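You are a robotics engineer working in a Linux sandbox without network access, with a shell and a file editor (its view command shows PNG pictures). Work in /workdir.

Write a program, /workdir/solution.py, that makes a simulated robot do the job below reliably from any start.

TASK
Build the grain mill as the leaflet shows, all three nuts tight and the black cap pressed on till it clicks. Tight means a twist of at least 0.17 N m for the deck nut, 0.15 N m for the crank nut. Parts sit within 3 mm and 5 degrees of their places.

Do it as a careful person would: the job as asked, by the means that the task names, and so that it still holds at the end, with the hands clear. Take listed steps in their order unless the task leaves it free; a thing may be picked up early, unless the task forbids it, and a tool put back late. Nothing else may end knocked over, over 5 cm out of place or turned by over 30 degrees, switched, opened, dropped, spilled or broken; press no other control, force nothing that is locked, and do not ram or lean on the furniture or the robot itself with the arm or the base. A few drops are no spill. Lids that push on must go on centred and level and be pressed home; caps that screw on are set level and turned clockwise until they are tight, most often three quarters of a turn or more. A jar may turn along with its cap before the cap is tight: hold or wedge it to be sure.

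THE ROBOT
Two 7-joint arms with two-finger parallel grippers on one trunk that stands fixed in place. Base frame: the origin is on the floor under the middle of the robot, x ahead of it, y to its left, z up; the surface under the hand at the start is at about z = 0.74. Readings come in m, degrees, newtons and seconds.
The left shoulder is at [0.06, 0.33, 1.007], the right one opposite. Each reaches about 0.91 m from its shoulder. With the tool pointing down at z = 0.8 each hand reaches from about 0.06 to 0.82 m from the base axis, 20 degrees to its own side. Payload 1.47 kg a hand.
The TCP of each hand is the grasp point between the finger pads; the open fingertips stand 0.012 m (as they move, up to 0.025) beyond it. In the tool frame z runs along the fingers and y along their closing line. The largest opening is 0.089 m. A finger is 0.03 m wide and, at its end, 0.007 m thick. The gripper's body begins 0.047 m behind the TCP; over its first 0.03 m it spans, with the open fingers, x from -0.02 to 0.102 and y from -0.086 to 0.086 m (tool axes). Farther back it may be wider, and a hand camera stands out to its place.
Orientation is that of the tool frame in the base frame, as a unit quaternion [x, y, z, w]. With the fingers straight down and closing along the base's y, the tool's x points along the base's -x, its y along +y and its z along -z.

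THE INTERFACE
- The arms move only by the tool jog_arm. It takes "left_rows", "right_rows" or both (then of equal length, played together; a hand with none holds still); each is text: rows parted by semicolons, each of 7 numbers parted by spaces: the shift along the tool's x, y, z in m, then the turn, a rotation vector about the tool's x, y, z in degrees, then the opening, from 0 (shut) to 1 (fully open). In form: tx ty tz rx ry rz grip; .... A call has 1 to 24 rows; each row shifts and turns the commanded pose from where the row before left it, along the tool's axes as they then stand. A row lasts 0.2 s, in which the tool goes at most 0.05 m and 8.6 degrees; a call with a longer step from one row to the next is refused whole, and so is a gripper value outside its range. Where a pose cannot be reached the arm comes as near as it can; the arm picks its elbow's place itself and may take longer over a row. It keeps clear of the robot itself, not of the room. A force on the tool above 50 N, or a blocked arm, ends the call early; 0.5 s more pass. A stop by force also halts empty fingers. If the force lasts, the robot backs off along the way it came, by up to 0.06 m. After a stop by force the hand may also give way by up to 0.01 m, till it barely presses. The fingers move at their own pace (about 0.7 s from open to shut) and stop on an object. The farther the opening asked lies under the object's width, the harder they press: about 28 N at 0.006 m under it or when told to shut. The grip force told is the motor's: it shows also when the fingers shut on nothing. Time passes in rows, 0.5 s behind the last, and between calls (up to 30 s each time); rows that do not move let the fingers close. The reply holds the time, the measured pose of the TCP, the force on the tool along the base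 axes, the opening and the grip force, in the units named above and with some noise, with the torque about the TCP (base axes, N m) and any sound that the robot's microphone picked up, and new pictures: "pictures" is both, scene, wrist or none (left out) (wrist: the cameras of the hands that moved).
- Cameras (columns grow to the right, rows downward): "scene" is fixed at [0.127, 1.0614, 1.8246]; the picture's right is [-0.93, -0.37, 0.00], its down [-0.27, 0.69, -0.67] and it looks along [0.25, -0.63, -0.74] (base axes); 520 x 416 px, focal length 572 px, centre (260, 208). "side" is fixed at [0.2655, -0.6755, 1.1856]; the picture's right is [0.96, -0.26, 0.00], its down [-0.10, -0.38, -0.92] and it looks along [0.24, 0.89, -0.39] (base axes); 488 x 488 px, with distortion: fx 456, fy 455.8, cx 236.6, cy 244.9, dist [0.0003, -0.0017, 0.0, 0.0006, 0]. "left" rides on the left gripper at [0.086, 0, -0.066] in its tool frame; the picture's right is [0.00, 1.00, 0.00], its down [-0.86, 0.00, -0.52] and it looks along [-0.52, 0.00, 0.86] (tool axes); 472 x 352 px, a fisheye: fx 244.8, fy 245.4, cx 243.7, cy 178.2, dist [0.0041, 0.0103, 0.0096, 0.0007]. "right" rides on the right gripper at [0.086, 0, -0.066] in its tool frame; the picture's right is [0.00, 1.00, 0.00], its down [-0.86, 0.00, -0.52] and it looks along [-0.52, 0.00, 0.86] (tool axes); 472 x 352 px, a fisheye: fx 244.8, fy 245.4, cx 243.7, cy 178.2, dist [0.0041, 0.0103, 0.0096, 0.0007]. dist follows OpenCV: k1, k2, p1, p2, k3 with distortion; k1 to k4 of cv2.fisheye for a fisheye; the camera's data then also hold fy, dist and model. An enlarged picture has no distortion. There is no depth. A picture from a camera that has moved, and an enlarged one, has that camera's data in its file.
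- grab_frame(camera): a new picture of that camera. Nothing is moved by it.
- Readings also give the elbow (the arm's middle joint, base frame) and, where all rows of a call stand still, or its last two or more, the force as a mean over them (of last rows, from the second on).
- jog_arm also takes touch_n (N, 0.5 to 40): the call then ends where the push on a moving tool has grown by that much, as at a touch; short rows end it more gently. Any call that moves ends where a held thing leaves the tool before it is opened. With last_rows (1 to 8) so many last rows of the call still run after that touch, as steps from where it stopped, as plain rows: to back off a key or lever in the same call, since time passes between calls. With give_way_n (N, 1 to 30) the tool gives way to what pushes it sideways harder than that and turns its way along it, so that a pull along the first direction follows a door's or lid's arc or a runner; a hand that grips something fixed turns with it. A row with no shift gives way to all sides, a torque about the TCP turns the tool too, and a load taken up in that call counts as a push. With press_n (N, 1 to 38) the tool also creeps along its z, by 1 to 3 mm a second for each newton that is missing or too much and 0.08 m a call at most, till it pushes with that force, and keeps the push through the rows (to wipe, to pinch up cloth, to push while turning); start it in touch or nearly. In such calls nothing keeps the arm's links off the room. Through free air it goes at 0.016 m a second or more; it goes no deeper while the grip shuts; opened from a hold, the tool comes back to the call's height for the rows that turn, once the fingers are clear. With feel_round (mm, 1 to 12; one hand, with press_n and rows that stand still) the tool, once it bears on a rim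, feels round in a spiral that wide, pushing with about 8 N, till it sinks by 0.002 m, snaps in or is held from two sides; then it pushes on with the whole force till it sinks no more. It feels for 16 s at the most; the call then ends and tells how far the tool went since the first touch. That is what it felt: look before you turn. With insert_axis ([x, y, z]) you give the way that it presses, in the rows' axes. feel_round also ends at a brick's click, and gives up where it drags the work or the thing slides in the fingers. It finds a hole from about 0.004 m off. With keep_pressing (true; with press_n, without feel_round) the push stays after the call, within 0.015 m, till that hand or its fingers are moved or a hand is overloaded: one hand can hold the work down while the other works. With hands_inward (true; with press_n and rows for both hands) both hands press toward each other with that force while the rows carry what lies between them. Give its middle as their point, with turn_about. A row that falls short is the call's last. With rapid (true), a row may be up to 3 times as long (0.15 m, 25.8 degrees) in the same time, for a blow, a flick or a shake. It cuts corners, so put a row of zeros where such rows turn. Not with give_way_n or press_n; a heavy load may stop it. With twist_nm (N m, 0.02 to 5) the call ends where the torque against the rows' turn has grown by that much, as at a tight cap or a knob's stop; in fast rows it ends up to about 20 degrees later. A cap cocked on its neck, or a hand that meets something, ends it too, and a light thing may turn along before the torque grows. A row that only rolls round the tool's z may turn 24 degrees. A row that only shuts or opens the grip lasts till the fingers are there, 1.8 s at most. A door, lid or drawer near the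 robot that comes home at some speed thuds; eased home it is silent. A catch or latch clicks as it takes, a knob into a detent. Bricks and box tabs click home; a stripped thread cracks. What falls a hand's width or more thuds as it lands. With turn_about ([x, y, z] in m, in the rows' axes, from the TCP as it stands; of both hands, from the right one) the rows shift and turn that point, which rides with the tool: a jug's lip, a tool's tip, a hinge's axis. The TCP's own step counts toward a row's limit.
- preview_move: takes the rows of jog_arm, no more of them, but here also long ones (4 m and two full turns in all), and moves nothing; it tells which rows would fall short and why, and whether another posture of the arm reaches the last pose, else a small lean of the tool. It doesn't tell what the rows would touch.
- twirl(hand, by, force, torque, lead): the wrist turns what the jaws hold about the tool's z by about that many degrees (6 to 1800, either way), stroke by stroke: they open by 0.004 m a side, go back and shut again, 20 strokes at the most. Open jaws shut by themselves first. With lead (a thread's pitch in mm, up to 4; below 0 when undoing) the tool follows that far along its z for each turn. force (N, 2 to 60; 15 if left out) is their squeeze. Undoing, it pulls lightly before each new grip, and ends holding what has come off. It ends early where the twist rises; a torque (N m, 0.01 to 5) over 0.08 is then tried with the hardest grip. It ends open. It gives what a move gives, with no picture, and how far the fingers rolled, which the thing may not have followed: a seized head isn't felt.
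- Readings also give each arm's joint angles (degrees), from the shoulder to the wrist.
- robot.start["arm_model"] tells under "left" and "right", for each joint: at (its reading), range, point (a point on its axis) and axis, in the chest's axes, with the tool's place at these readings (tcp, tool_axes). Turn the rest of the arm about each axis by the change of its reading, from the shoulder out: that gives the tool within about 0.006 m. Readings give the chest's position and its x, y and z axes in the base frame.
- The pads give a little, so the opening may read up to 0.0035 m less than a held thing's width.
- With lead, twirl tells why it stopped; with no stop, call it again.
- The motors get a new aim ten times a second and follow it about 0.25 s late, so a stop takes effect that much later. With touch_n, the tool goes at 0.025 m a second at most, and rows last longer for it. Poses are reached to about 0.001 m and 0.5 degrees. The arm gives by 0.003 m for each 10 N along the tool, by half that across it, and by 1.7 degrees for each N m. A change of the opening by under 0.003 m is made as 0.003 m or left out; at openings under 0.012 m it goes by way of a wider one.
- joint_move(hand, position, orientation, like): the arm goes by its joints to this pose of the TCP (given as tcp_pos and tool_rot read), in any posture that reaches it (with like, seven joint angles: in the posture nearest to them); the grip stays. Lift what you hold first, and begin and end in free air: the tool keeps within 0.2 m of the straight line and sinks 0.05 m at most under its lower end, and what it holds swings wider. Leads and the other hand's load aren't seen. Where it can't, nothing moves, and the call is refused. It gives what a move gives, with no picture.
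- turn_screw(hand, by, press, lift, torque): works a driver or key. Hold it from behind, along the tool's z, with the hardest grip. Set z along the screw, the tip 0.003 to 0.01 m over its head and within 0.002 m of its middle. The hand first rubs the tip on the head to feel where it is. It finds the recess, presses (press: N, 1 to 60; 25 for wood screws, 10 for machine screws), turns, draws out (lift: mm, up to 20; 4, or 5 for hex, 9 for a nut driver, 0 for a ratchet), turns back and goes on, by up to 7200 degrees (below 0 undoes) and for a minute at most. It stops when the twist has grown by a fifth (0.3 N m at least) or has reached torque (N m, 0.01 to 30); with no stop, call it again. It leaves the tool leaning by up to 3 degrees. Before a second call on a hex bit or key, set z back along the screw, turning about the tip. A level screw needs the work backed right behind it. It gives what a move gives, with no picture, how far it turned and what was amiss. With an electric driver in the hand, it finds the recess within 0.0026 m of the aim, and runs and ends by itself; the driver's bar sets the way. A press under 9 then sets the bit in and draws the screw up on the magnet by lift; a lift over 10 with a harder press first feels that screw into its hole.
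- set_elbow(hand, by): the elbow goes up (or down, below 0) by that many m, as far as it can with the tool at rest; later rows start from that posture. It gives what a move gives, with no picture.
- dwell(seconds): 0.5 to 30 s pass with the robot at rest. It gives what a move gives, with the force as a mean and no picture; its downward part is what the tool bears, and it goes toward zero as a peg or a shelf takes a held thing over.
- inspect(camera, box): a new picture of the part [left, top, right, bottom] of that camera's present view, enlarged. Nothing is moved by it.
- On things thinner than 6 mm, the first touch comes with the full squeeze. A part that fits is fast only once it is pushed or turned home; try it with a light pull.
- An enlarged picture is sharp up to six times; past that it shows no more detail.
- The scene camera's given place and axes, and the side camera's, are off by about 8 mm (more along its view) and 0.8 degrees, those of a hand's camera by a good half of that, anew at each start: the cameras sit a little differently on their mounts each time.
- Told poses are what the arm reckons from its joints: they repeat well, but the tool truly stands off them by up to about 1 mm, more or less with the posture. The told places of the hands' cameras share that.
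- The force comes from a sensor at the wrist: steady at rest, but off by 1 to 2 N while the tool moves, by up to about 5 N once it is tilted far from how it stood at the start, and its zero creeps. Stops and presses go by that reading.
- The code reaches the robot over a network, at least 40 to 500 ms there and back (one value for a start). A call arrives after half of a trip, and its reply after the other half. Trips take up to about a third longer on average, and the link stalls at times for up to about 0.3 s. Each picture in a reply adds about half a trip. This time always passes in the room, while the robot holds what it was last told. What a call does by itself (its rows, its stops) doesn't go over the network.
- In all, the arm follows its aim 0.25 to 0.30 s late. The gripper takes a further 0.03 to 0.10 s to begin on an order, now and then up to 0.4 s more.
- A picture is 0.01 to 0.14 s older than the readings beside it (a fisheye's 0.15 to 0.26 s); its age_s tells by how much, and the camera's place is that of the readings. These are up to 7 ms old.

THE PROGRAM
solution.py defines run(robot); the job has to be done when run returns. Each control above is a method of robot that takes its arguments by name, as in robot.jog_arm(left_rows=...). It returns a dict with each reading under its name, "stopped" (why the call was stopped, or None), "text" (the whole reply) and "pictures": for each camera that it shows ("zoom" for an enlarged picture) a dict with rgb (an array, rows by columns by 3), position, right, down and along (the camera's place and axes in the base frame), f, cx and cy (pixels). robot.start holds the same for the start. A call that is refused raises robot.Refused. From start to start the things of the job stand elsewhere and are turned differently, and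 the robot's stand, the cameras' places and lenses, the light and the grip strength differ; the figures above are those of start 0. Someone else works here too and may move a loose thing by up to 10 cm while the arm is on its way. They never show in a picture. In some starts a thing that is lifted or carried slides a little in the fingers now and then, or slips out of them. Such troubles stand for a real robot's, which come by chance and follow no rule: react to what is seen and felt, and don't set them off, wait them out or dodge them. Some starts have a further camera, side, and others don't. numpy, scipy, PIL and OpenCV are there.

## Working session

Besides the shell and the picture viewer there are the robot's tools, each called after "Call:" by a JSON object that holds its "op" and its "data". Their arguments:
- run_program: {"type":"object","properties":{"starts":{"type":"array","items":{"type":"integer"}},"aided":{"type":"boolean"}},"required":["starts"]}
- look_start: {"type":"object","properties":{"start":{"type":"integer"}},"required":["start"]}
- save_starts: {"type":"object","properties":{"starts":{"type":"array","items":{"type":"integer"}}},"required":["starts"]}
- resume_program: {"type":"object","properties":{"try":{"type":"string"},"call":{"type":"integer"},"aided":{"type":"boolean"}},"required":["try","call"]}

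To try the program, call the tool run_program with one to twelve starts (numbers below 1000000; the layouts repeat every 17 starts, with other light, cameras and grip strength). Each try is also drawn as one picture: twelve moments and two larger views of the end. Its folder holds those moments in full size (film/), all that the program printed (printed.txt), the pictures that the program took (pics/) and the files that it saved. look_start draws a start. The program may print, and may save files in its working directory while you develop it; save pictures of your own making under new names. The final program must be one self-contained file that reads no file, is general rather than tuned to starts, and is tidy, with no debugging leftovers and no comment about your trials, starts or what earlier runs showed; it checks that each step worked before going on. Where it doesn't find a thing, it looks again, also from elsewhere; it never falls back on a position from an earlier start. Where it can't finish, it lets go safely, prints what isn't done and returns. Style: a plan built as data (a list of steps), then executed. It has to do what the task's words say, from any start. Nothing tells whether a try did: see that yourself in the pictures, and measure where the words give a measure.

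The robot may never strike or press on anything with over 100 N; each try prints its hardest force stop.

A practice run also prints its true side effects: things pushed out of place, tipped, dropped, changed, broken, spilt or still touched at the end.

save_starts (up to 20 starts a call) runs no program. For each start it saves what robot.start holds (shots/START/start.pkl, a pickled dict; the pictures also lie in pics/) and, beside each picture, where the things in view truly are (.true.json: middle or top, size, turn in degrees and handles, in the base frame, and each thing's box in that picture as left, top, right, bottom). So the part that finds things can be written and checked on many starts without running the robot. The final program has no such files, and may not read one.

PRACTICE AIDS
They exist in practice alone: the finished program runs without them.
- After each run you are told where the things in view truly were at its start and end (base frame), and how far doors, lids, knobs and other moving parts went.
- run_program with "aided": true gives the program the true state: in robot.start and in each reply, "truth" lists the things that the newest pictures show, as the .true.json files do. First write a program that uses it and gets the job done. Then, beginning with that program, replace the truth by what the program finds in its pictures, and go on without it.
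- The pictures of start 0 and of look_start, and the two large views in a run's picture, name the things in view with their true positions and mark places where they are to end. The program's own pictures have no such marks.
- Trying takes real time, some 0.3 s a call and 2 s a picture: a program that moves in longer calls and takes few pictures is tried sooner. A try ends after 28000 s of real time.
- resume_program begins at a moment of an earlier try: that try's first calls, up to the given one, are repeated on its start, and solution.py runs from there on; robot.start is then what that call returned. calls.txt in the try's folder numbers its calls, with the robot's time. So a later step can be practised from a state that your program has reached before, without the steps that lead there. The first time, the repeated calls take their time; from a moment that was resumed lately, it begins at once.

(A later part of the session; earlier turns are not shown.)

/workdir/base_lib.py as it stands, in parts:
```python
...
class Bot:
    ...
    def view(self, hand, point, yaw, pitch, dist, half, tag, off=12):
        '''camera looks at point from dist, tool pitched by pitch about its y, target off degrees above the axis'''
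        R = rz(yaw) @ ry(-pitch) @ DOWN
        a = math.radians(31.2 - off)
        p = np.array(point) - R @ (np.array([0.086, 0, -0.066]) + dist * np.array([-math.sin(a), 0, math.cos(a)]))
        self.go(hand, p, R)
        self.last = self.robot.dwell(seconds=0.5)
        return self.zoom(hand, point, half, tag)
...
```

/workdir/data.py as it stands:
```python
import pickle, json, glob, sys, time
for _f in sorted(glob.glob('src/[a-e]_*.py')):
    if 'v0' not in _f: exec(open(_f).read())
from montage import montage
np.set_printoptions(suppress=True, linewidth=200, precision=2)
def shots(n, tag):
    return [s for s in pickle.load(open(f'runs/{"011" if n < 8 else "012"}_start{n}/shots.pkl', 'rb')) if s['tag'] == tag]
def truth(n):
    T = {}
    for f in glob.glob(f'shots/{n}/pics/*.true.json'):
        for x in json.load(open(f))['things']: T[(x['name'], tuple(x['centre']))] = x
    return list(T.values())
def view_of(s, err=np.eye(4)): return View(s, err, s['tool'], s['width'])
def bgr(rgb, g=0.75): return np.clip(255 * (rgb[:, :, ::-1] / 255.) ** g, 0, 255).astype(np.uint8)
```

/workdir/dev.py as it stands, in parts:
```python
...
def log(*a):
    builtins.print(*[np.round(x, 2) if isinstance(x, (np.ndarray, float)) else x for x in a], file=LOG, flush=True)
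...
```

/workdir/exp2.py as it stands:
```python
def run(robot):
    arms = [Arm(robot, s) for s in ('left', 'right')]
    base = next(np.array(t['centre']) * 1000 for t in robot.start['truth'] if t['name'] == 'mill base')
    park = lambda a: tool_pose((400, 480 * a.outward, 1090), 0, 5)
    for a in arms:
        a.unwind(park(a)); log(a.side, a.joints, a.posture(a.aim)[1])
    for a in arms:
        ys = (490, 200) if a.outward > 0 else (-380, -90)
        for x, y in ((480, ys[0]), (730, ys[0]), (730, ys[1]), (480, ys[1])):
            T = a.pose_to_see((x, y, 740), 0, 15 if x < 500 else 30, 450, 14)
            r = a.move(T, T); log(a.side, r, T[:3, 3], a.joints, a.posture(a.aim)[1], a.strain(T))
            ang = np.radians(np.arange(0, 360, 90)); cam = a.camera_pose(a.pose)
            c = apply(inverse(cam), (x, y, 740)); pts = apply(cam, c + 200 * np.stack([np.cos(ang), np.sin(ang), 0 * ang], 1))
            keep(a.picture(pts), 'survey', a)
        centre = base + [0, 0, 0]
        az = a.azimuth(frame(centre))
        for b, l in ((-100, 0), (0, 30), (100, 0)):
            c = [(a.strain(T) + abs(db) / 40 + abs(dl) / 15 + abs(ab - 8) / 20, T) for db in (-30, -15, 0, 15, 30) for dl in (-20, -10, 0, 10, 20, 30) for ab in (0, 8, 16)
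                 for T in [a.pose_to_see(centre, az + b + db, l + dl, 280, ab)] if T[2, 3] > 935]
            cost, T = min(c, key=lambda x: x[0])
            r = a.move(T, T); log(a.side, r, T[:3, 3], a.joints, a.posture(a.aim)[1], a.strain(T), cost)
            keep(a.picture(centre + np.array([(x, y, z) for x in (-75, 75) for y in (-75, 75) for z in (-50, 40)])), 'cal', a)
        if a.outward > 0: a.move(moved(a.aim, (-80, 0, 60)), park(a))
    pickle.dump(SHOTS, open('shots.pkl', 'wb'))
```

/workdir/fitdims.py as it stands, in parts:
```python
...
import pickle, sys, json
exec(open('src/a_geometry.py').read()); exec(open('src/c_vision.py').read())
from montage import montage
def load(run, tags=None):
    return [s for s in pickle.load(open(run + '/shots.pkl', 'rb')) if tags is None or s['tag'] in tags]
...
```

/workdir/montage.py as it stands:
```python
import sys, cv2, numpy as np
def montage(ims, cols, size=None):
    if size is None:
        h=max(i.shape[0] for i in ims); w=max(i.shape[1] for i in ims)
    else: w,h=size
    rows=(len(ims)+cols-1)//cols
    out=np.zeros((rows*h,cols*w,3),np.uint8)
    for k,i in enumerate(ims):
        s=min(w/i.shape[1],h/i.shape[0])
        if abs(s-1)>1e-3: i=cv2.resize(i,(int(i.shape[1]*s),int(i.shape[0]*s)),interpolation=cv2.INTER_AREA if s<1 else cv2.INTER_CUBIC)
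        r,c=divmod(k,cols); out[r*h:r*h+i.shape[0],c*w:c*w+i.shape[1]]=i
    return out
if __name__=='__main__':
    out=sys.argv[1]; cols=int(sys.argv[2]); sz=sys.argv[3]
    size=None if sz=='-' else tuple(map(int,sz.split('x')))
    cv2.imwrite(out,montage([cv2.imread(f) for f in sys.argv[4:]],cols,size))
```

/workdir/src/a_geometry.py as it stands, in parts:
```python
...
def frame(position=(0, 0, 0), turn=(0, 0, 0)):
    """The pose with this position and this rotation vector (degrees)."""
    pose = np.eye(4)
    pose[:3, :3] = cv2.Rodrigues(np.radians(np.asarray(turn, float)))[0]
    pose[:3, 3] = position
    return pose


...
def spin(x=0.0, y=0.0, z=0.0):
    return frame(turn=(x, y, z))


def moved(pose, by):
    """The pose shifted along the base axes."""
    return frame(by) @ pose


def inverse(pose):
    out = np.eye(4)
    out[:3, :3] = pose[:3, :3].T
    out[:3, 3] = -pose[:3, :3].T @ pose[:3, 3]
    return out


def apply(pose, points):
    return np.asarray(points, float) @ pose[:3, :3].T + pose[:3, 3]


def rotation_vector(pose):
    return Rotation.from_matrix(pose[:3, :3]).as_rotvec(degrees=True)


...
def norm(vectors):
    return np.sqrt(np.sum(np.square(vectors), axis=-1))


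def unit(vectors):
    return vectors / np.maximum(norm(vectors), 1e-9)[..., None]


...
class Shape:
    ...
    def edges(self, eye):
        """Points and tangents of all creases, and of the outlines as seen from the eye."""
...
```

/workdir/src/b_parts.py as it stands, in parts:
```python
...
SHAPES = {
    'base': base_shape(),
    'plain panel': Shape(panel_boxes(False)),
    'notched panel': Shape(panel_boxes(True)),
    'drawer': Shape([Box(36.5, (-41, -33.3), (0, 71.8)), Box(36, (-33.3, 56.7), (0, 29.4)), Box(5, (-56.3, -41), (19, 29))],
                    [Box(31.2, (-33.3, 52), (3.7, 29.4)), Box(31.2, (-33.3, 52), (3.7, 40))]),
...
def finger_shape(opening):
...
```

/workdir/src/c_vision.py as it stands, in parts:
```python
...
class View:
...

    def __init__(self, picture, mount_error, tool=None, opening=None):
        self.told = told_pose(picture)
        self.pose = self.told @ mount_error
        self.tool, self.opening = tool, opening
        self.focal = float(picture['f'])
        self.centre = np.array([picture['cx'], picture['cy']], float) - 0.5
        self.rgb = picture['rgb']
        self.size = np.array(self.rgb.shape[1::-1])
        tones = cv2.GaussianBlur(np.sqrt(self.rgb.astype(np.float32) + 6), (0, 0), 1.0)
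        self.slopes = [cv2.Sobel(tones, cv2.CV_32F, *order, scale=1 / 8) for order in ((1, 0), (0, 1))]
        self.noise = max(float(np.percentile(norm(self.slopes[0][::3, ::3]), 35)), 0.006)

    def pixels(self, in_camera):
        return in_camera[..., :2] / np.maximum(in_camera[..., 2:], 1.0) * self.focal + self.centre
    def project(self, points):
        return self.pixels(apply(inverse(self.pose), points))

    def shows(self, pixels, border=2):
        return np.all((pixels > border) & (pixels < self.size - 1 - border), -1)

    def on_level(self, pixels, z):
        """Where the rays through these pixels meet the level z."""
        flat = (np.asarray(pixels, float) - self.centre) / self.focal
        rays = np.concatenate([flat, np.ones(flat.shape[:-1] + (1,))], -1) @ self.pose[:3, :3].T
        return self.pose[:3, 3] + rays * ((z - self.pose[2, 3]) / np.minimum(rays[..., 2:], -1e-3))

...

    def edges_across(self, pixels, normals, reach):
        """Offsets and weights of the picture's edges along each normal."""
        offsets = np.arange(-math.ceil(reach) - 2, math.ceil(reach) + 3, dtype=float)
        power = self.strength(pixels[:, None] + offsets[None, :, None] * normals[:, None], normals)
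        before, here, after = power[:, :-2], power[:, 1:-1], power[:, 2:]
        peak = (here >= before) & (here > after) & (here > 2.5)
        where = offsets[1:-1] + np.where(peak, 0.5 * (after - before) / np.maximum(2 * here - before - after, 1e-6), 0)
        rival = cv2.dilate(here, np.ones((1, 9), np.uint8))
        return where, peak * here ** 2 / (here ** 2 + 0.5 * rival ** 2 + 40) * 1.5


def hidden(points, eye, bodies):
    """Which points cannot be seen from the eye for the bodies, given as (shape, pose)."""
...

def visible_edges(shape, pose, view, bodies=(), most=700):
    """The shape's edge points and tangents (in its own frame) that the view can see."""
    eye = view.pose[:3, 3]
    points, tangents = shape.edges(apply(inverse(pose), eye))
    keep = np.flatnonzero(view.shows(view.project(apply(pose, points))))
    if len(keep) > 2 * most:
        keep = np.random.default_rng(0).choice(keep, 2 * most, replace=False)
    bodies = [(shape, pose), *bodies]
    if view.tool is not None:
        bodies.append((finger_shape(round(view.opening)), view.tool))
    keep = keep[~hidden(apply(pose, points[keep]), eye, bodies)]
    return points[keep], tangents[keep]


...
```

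View /workdir/v/m.png

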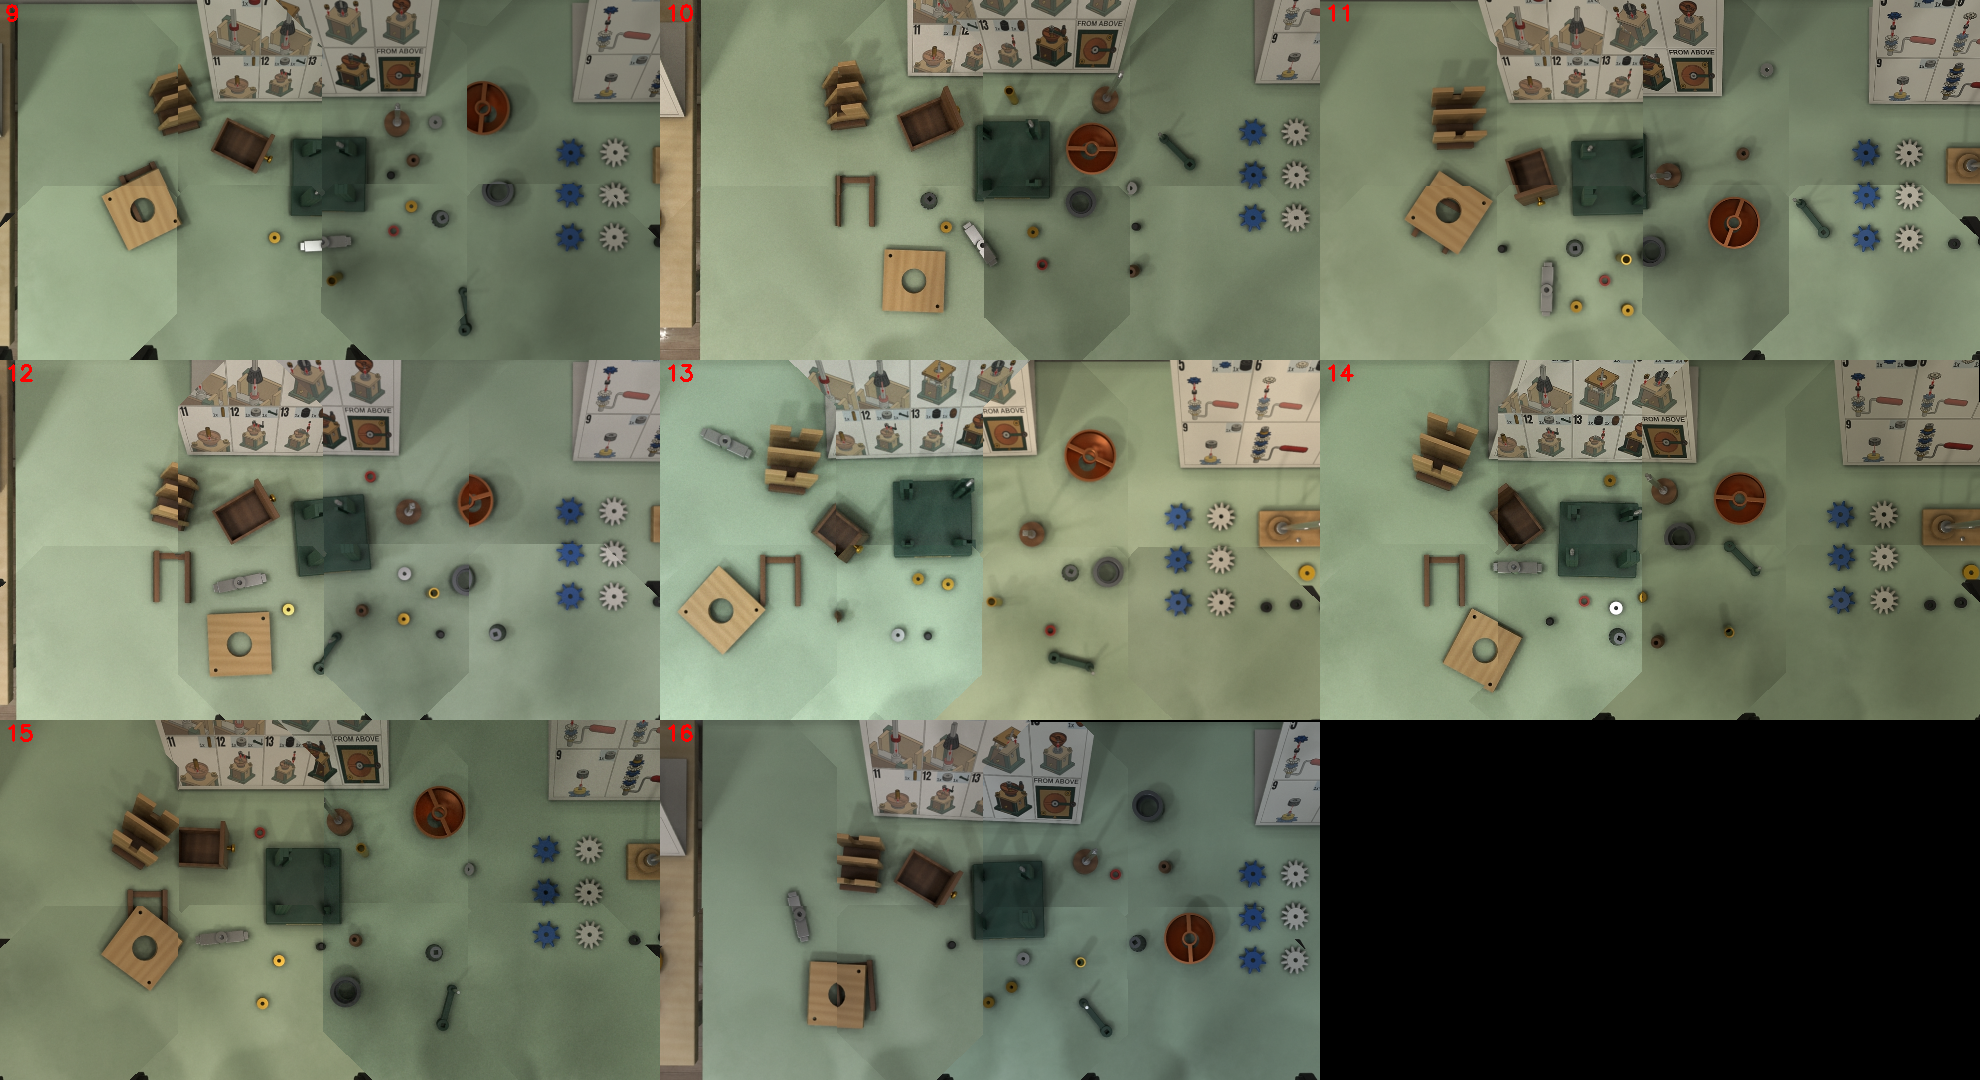

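```bash
cd /workdir && python - <<'E'
s=open('src/c_vision.py').read()
s=s[:s.index('def visible_edges')]
s=s.replace("""        self.noise = max(float(np.percentile(norm(self.slopes[0][::3, ::3]), 35)), 0.006)
""","""        self.noise = max(float(np.percentile(norm(self.slopes[0][::3, ::3]), 35)), 0.006)
        self._edge_maps = {}
""")
s=s.replace("""    def edges_across(self""","""    def edge_maps(self, slack):
        \"\"\"For eight directions of the normal, how clear an edge lies within so many pixels (0 to 1).\"\"\"
        if not self._edge_maps:
            angle = np.pi * np.arange(8) / 8
            gx, gy = self.slopes
            maps = []
            for nx, ny in zip(np.cos(angle).astype(np.float32), np.sin(angle).astype(np.float32)):
                power = np.maximum(norm(gx * nx + gy * ny) - 0.5 * norm(gx * ny - gy * nx), 0) / self.noise
                power = np.maximum(power - cv2.blur(power, (9, 9)) * 0.7 - 1, 0)
                maps.append(power / (power + 4))
            self._edge_maps[0] = np.array(maps)
        if slack not in self._edge_maps:
            disc = cv2.getStructuringElement(cv2.MORPH_ELLIPSE, (2 * slack + 1,) * 2)
            self._edge_maps[slack] = np.array([cv2.GaussianBlur(cv2.dilate(m, disc), (0, 0), 0.3 + slack / 2)
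                                               for m in self._edge_maps[0]])
        return self._edge_maps[slack]

    def scale(self, point):
        \"\"\"Millimetres a pixel at that point.\"\"\"
        return float(apply(inverse(self.pose), point)[2]) / self.focal

    def edges_across(self""")
s+='''def visible_edges(shape, pose, view, bodies=(), most=1400):
    """Edge points and tangents (in the shape's frame) that the view can see, and the length that each stands for."""
    eye = view.pose[:3, 3]
    points, tangents = shape.edges(apply(inverse(pose), eye))
    keep = np.flatnonzero(view.shows(view.project(apply(pose, points))))
    length = shape.pitch * max(len(keep) / most, 1)
    keep = np.random.default_rng(0).permutation(keep)[:most]
    bodies = [(shape, pose), (finger_shape(round(view.opening)), view.tool), *bodies]
    keep = keep[~hidden(apply(pose, points[keep]), eye, bodies)]
    return points[keep], tangents[keep], length


def edge_pixels(view, pose, points, tangents):
    """Pixels and unit normals of a shape's edge points."""
    pixels = view.project(apply(pose, points))
    along = unit(view.project(apply(pose, points + 0.2 * tangents)) - pixels)
    return pixels, np.stack([-along[:, 1], along[:, 0]], 1)


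def nudged(pose, change):
    """The pose shifted by change[:3] and turned about its own origin by change[3:], both in base axes."""
    out = frame(turn=change[3:]) @ pose
    out[:3, 3] = pose[:3, 3] + change[:3]
    return out


def change_between(pose, other):
    return np.concatenate([other[:3, 3] - pose[:3, 3], rotation_vector(other @ inverse(pose))])


def belief(spread, axes=np.eye(4)):
    """The information matrix of a pose that is known to these spreads of shift and turn, along these axes."""
    turn = np.kron(np.eye(2), axes[:3, :3])
    return turn @ np.diag(1 / np.square(spread)) @ turn.T


def grid(radius, step, axes=np.eye(4)[:3, :2]):
    """Shifts that cover a disc in the plane of two axes."""
    line = np.arange(-math.floor(radius / step), math.floor(radius / step) + 1) * step
    flat = np.stack(np.meshgrid(line, line), -1).reshape(-1, 2)
    return flat[norm(flat) <= radius] @ axes.T


def best_shift(shape, pose, view, shifts, slack, bodies=()):
    """The shifted pose whose edges lie best on the picture's, and how well (0 to 1)."""
    points, tangents, _ = visible_edges(shape, pose, view, bodies, most=400)
    if len(points) < 12:
        return pose, 0.0
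    _, normals = edge_pixels(view, pose, points, tangents)
    direction = np.round(np.arctan2(normals[:, 1], normals[:, 0]) / np.pi * 8).astype(int) % 8
    pixels = np.clip(np.round(view.project(apply(pose, points) + shifts[:, None])).astype(int), 0, view.size - 1)
    scores = view.edge_maps(slack)[direction, pixels[..., 1], pixels[..., 0]].mean(1)
    return moved(pose, shifts[np.argmax(scores)]), float(scores.max())


@dataclass
class Fit:
    pose: np.ndarray
    information: np.ndarray
    support: float
    length: float


def fit_edges(shape, pose, view, prior, bodies=(), widths=(4, 3, 2, 1.5, 1, 1), anchor=None):
    """Moves the shape till its edges lie on the picture's. The prior draws it toward the anchor pose."""
    anchor = pose if anchor is None else anchor
    information, support, seen_from = np.zeros((6, 6)), np.zeros(1), None
    for width in widths:
        if seen_from is None or norm(apply(pose, shape.corners) - seen_from).max() > 1.0:
            seen_from = apply(pose, shape.corners)
            points, tangents, length = visible_edges(shape, pose, view, bodies)
        if len(points) < 12:
            return Fit(pose, information, 0.0, 0.0)
        pixels, normals = edge_pixels(view, pose, points, tangents)
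        offsets, weights = view.edges_across(pixels, normals, 3 * width + 1)
        scale = view.scale(apply(pose, shape.middle))
        weights = weights * np.exp(-0.5 * (offsets / math.hypot(width, 0.08 / scale)) ** 2)
        mass = weights.sum(1)
        misses, support = (weights * offsets).sum(1) / np.maximum(mass, 1e-9), mass / (mass + 0.3)
        placed = apply(pose, points)
        depth = apply(inverse(view.pose), placed)[:, 2:]
        lens = np.column_stack([normals * view.focal, -np.sum(normals * (pixels - view.centre), 1)])
        push = lens / depth @ view.pose[:3, :3].T
        slopes = np.hstack([push, np.radians(np.cross(placed - pose[:3, 3], push))])
        trust = support * length / 8 / (0.4 ** 2 + (0.1 / scale) ** 2)
        information = slopes.T @ (slopes * trust[:, None])
        pull = slopes.T @ (trust * misses) + prior @ change_between(pose, anchor)
        pose = nudged(pose, np.linalg.solve(information + prior, pull))
    return Fit(pose, information, float(support.mean()), len(points) * length)


def cross_matrix(vector):
    return np.cross(np.eye(3), vector)


def solve_mount(views, fits, pose):
    """The camera's error on its mount and a thing's pose, from fits of that thing in views from several sides."""
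    priors = np.concatenate([[4.0] * 3, [0.5] * 3, [30, 30, 0.5, 0.1, 0.1, 10]])
    arm_scatter = np.diag(np.square([0.35] * 3 + [0.06] * 3))
    unknowns = np.zeros(12)

    def misses(values):
        error, placed = frame(values[:3], values[3:6]), nudged(pose, values[6:])
        return [change_between(fit.pose, view.pose @ inverse(view.told @ error) @ placed) for view, fit in zip(views, fits)]

    weights = [np.linalg.inv(np.linalg.inv(fit.information + 1e-6 * np.eye(6)) + arm_scatter) for fit in fits]
    for _ in range(3):
        here = np.array(misses(unknowns))
        slopes = np.stack([(misses(unknowns + 0.01 * axis) - here) / 0.01 for axis in np.eye(12)], -1)
        matrix = np.diag(priors ** -2.0) + sum(s.T @ w @ s for s, w in zip(slopes, weights))
        pull = unknowns / priors ** 2 + sum(s.T @ w @ m for s, w, m in zip(slopes, weights, here))
        unknowns -= np.linalg.solve(matrix, pull)
    return frame(unknowns[:3], unknowns[3:6]), nudged(pose, unknowns[6:]), np.array(misses(unknowns))
'''
s=s.replace('''def cross_matrix(vector):
    return np.cross(np.eye(3), vector)


''','')
s=s.replace("def __init__(self, picture, mount_error, tool=None, opening=None):","def __init__(self, picture, mount_error, tool, opening):")
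open('src/c_vision.py','w').write(s)
E
cat > t_cal.py <<'E'
from data import *
ERR={}
for n in range(17):
    b=next(t for t in truth(n) if t['name']=='mill base'); P=frame([b['centre'][0]*1000,b['centre'][1]*1000,740],[0,0,b['yaw']])
    res=[]
    for hand in ('left','right'):
        t0=time.time()
        views=[view_of(s) for s in shots(n,'cal') if s['hand']==hand]; fits=[]
        for v in views:
            p,sc=best_shift(SHAPES['base'],P,v,grid(14,1.0),2)
            fits.append(fit_edges(SHAPES['base'],p,v,belief([10,10,10,2,2,3]),widths=(6,5,4,3,2,1.5,1,1)))
        E,pose,miss=solve_mount(views,fits,P); ERR[n,hand]=E; res.append(pose)
        print(n,hand[0],'err',np.r_[E[:3,3],rotation_vector(E)],'d',change_between(P,pose)[[0,1,2,5]],'sup',np.array([f.support for f in fits]),'miss %.2f %.2f'%(np.abs(miss[:,:3]).max(),np.abs(miss[:,3:]).max()),'%.1fs'%(time.time()-t0))
pickle.dump(ERR,open('errs.pkl','wb'))
E
python t_cal.py
```

```text
0 l err [-1.56 -0.77 -0.44 -0.15  0.39 -0.21] d [ 0.09 -0.11 -0.13  0.07] sup [0.66 0.62 0.6 ] miss 0.29 0.06 0.6s
0 r err [ 3.73 -3.83 -0.03 -0.1  -0.48  0.03] d [-0.29 -2.18 -0.01 -0.36] sup [0.62 0.62 0.61] miss 0.27 0.08 0.6s
1 l err [-0.86 -0.23 -4.62  0.09 -0.09 -0.13] d [ 0.3  -0.7   0.41  0.32] sup [0.65 0.6  0.66] miss 0.46 0.09 0.7s
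1 r err [ 2.91 -3.06 -1.15  0.5   0.25  0.7 ] d [-1.33 -0.75 -0.09  0.01] sup [0.63 0.62 0.62] miss 0.57 0.09 0.6s
2 l err [-1.38  4.56 -1.32  0.26  0.13 -0.79] d [-0.92 -1.14 -0.23  0.16] sup [0.66 0.63 0.64] miss 0.60 0.08 0.6s
2 r err [-0.74 -4.49 -5.94  0.25  0.11  0.22] d [ 0.88  2.18 -0.14 -0.01] sup [0.64 0.64 0.64] miss 0.31 0.06 0.7s
3 l err [ 0.69 -3.24 -4.72 -0.3  -0.07 -0.06] d [-0.3   0.74 -0.15  0.1 ] sup [0.59 0.58 0.59] miss 0.31 0.07 0.6s
3 r err [1.52 0.54 1.6  0.17 0.1  0.17] d [ 0.76 -1.05  0.21  0.12] sup [0.61 0.61 0.61] miss 0.39 0.04 0.6s
4 l err [ 0.99 -1.99  3.16 -0.01  0.05 -0.54] d [ 1.4  -0.45  0.51 -0.19] sup [0.63 0.59 0.64] miss 0.47 0.09 0.7s
4 r err [ 0.1   0.56  3.24 -0.25 -0.02  0.48] d [-2.    0.67 -0.09 -0.67] sup [0.68 0.65 0.65] miss 0.45 0.05 0.6s
5 l err [-1.63 -0.36  1.62  0.39  0.43 -0.08] d [-0.25  0.04 -0.2   0.15] sup [0.67 0.6  0.65] miss 0.32 0.08 0.6s
5 r err [-7.15  7.5  -4.81 -0.08  0.14 -0.11] d [-2.26 -1.75  0.33 -0.21] sup [0.65 0.65 0.63] miss 0.42 0.09 0.7s
6 l err [ 0.59 -0.55 -6.26  0.14  0.35 -0.  ] d [ 0.08 -0.39  0.1   0.17] sup [0.66 0.61 0.63] miss 0.18 0.07 0.7s
6 r err [-2.49  1.15  2.09  0.29  0.29 -0.08] d [ 1.16 -0.96  0.02 -0.07] sup [0.63 0.62 0.62] miss 0.35 0.08 0.5s
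7 l err [ 2.94 -0.96  5.29  0.27 -0.47  0.31] d [-0.33 -0.    0.04  0.67] sup [0.67 0.61 0.65] miss 0.28 0.07 0.7s
7 r err [ 0.71 -4.07  4.44 -0.38 -0.54 -0.06] d [ 2.35 -0.29  0.05  0.04] sup [0.64 0.6  0.6 ] miss 0.18 0.12 0.7s
8 l err [ 2.59  4.25  2.9   0.07 -0.07 -0.15] d [-1.58 -1.16 -0.48  0.14] sup [0.67 0.65 0.66] miss 0.41 0.09 0.5s
8 r err [ 2.92 -1.82  4.9  -0.01 -0.1   0.06] d [ 2.67 -0.48  0.05 -0.41] sup [0.64 0.61 0.58] miss 0.26 0.06 0.6s
9 l err [ -1.71   7.22 -11.46   0.67   0.26  -0.11] d [-0.29  0.39 -0.23  0.46] sup [0.66 0.64 0.64] miss 0.69 0.05 0.7s
9 r err [ 0.49  2.15 10.85  0.03 -0.12  0.3 ] d [ 1.39  0.68 -0.24  0.09] sup [0.64 0.63 0.58] miss 0.60 0.10 0.7s
10 l err [ 1.82 -4.08 -5.99  0.61 -0.02  0.18] d [-1.    0.73 -0.29 -0.16] sup [0.61 0.59 0.63] miss 0.56 0.04 0.6s
10 r err [ 3.47  0.64 -3.44  0.51  0.24 -0.07] d [-1.66 -1.56  0.16  0.21] sup [0.62 0.62 0.57] miss 0.29 0.07 0.6s
11 l err [-4.9  -2.47  2.66  0.48  0.33 -0.23] d [-0.05  0.9   0.14  0.66] sup [0.66 0.6  0.61] miss 0.26 0.08 0.6s
11 r err [-2.78  3.74 -2.37 -0.13  0.08 -0.36] d [ 0.05 -1.31  0.41  0.37] sup [0.61 0.63 0.66] miss 0.53 0.03 0.6s
12 l err [ 0.13  4.24  4.14 -0.18 -0.12 -0.15] d [-0.1  -0.7  -0.    0.07] sup [0.65 0.63 0.66] miss 0.49 0.09 0.5s
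12 r err [-1.71  2.13  5.35 -0.46  0.21  0.17] d [ 0.47 -0.8   0.15 -0.55] sup [0.64 0.61 0.58] miss 0.92 0.08 0.6s
13 l err [ 1.   -0.89  4.01  0.32  0.2  -0.  ] d [-0.46  0.97 -0.12  0.29] sup [0.63 0.59 0.58] miss 0.38 0.12 0.6s
13 r err [-1.82  0.78 -3.17  0.52  0.18  0.39] d [-0.11 -0.56 -0.04 -0.2 ] sup [0.6  0.6  0.61] miss 0.53 0.06 0.5s
14 l err [-0.97 -3.05  3.23  0.13 -0.47 -0.05] d [ 0.8  -0.38  0.03  0.6 ] sup [0.65 0.62 0.6 ] miss 0.66 0.07 0.6s
14 r err [-2.77  4.06  1.51  0.56 -0.39 -0.21] d [-0.35  3.32  0.15  0.53] sup [0.63 0.65 0.6 ] miss 0.75 0.11 0.6s
15 l err [-0.47  3.75 -3.36  0.16  0.1  -0.34] d [-1.03 -0.68 -0.05  0.27] sup [0.67 0.63 0.63] miss 0.21 0.04 0.6s
15 r err [-3.78  0.28 -1.78  0.11  0.01 -0.16] d [1.09 0.43 0.32 0.16] sup [0.59 0.59 0.59] miss 0.65 0.03 0.5s
16 l err [-0.64  0.16 -0.37  0.07 -0.13 -0.52] d [-0.67 -0.62  0.12 -0.36] sup [0.64 0.6  0.64] miss 0.58 0.04 0.6s
16 r err [ 1.15  2.12 -6.78 -0.33  0.17  0.1 ] d [-2.36 -0.08 -0.9  -0.44] sup [0.66 0.62 0.63] miss 0.61 0.14 0.6s
```

```bash
cd /workdir && cat >> data.py <<'E'
NAMES={'mill base':'base','notched side panel':'notched panel','plain back panel':'plain panel','meal drawer':'drawer','spindle bridge':'bridge','square spindle':'spindle','gap ring':'gap ring','cone burr':'cone burr','bearing sleeve':'sleeve','mill deck':'deck','ring burr':'ring burr','copper hopper':'hopper','mill crank':'crank','crank grip':'crank grip','deck nut':'deck nut'}
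def true_pose(t):
    k=NAMES[t['name']]; S=SHAPES[k]; R=spin(z=t['yaw'])
    c=np.array(t['centre'])*1000; p=c-apply(R,S.middle)
    p[2]={'notched panel':746,'plain panel':746,'spindle':745,'deck':p[2]}.get(k,740)
    return k,moved(R,p)
def true_things(n):
    L=[true_pose(t) for t in truth(n)]
    for k,p in list(L):
        if k=='spindle': L.append(('stand',moved(p,(0,0,-5))))
        if k=='plain panel': L.append(('rack',moved(p,(0,0,-6))))
    return L
E
cat > t_col.py <<'E'
from data import *
ERR=pickle.load(open('errs.pkl','rb'))
import collections
F=collections.defaultdict(list); SUP=collections.defaultdict(list)
def feats(rgb):
    L=np.log(cv2.GaussianBlur(rgb.astype(np.float32),(0,0),0.8)+8)
    f=np.stack([L[...,1],L[...,0]-L[...,1],L[...,2]-L[...,1]],-1)
    s=f[::4,::4].reshape(-1,3); g=s[(s[:,1]<-0.03)&(s[:,2]<0.05)&(s[:,0]>np.percentile(s[:,0],30))]
    t=np.median(g,0); return f-t,t
for n in range(17):
    things=true_things(n); bodies=[(SHAPES[k],p) for k,p in things]
    for s in shots(n,'survey'):
        v=view_of(s,ERR[n,s['hand']]); f,t=feats(v.rgb); F['tablecol'].append(t[None])
        for i,(k,p) in enumerate(things):
            S=SHAPES[k]
            if not v.shows(v.project(apply(p,S.corners))).all(): continue
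            oth=bodies[:i]+bodies[i+1:]
            q,sc=best_shift(S,p,v,grid(6,0.8),1,oth)
            ft=fit_edges(S,q,v,belief([5,5,.3,.1,.1,3] if k!='deck' else [5,5,5,8,8,3]),oth,widths=(2,1.5,1,1))
            SUP[k].append((sc,ft.support))
            # interior pixels by ray casting
            px=v.project(apply(ft.pose,S.corners)); lo,hi=px.min(0),px.max(0); P=np.random.uniform(lo,hi,(300,2)).clip(0,471)
            g=v.on_level(P,740); m=hidden(g,v.pose[:3,3],[(S,ft.pose)])&~hidden(g,v.pose[:3,3],[b for b in oth if b[0] is not SHAPES['rack'] and b[0] is not SHAPES['stand']])
            F[k].append(f[P[m,1].astype(int),P[m,0].astype(int)])
        F['table'].append(f[200:300:10,100:400:10].reshape(-1,3))
pickle.dump(dict(F),open('cols.pkl','wb'))
for k in F:
    a=np.concatenate(F[k]); print('%-14s'%k,*[np.percentile(a[:,j],[10,25,50,75,90]) for j in range(3)], np.percentile(np.array(SUP[k]),[0,50],axis=0).T.ravel() if k in SUP else '')
E
time python t_col.py
```

```text
tablecol       [4.81 4.88 4.95 5.05 5.14] [-0.13 -0.11 -0.1  -0.08 -0.07] [-0.24 -0.22 -0.2  -0.17 -0.15] 
drawer         [-1.65 -1.34 -1.07 -0.85 -0.66] [0.27 0.33 0.36 0.39 0.43] [-0.19 -0.12 -0.08 -0.04 -0.01] [0.57 0.71 0.56 0.6 ]
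deck           [-0.26 -0.22 -0.17 -0.13 -0.1 ] [0.27 0.29 0.3  0.31 0.32] [-0.2  -0.19 -0.17 -0.16 -0.15] [0.79 0.86 0.67 0.71]
table          [-0.58 -0.16 -0.03  0.02  0.05] [-0.01 -0.    0.    0.01  0.19] [-0.05 -0.01 -0.    0.    0.01] 
notched panel  [-1.15 -0.79 -0.44 -0.25 -0.18] [0.25 0.28 0.31 0.33 0.35] [-0.25 -0.23 -0.2  -0.17 -0.14] [0.66 0.76 0.58 0.68]
plain panel    [-1.21 -0.9  -0.6  -0.25 -0.2 ] [0.27 0.31 0.33 0.34 0.36] [-0.26 -0.24 -0.2  -0.18 -0.15] [0.73 0.81 0.66 0.72]
rack           [-1.53 -1.38 -1.15 -0.94 -0.79] [0.26 0.32 0.36 0.39 0.41] [-0.2  -0.15 -0.1  -0.06 -0.01] [0.55 0.74 0.42 0.61]
base           [-0.97 -0.79 -0.69 -0.6  -0.53] [-0.2  -0.17 -0.14 -0.1  -0.07] [-0.    0.02  0.04  0.06  0.08] [0.64 0.72 0.56 0.62]
stand          [-0.91 -0.8  -0.73 -0.67 -0.6 ] [0.2  0.31 0.37 0.39 0.4 ] [-0.14 -0.12 -0.1  -0.08 -0.05] [0.67 0.78 0.61 0.68]
bridge         [-0.49 -0.38 -0.21  0.01  0.27] [0.08 0.1  0.11 0.11 0.12] [0.1  0.12 0.14 0.16 0.17] [0.65 0.76 0.54 0.63]
crank grip     [-1.24 -1.01 -0.83 -0.71 -0.61] [0.12 0.21 0.32 0.35 0.37] [-0.17 -0.13 -0.09 -0.05 -0.02] [0.74 0.82 0.57 0.64]
deck nut       [-0.64 -0.45 -0.29 -0.04  0.23] [0.15 0.25 0.32 0.35 0.36] [-0.78 -0.73 -0.65 -0.47 -0.3 ] [0.78 0.88 0.69 0.73]
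cone burr      [-1.08 -0.93 -0.75 -0.53 -0.38] [-0.02 -0.01  0.01  0.07  0.08] [0.01 0.04 0.07 0.16 0.19] [0.75 0.85 0.64 0.72]
sleeve         [-1.29 -0.79 -0.53 -0.39 -0.23] [0.08 0.15 0.22 0.31 0.37] [-0.77 -0.63 -0.49 -0.32 -0.19] [0.64 0.83 0.36 0.55]
spindle        [-0.66 -0.57 -0.41 -0.28 -0.14] [0.05 0.1  0.12 0.15 0.2 ] [-0.02  0.    0.08  0.12  0.15] [0.56 0.68 0.39 0.58]
gap ring       [-1.14 -1.04 -0.91 -0.79 -0.66] [0.49 0.67 0.82 0.9  0.97] [0.   0.03 0.05 0.07 0.09] [0.76 0.86 0.68 0.72]
ring burr      [-1.05 -0.83 -0.64 -0.5  -0.38] [0.02 0.06 0.08 0.09 0.09] [0.08 0.15 0.18 0.19 0.2 ] [0.62 0.77 0.56 0.63]
hopper         [-1.58 -1.43 -1.24 -0.8  -0.6 ] [0.55 0.62 0.81 0.97 1.03] [-0.72 -0.63 -0.47 -0.31 -0.24] [0.73 0.83 0.64 0.66]
crank          [-1.01 -0.82 -0.71 -0.63 -0.56] [-0.16 -0.14 -0.11 -0.08 -0.04] [-0.01  0.01  0.03  0.05  0.06] [0.73 0.8  0.55 0.65]
real	0m19.628s
user	0m19.647s
sys	0m0.163s
```

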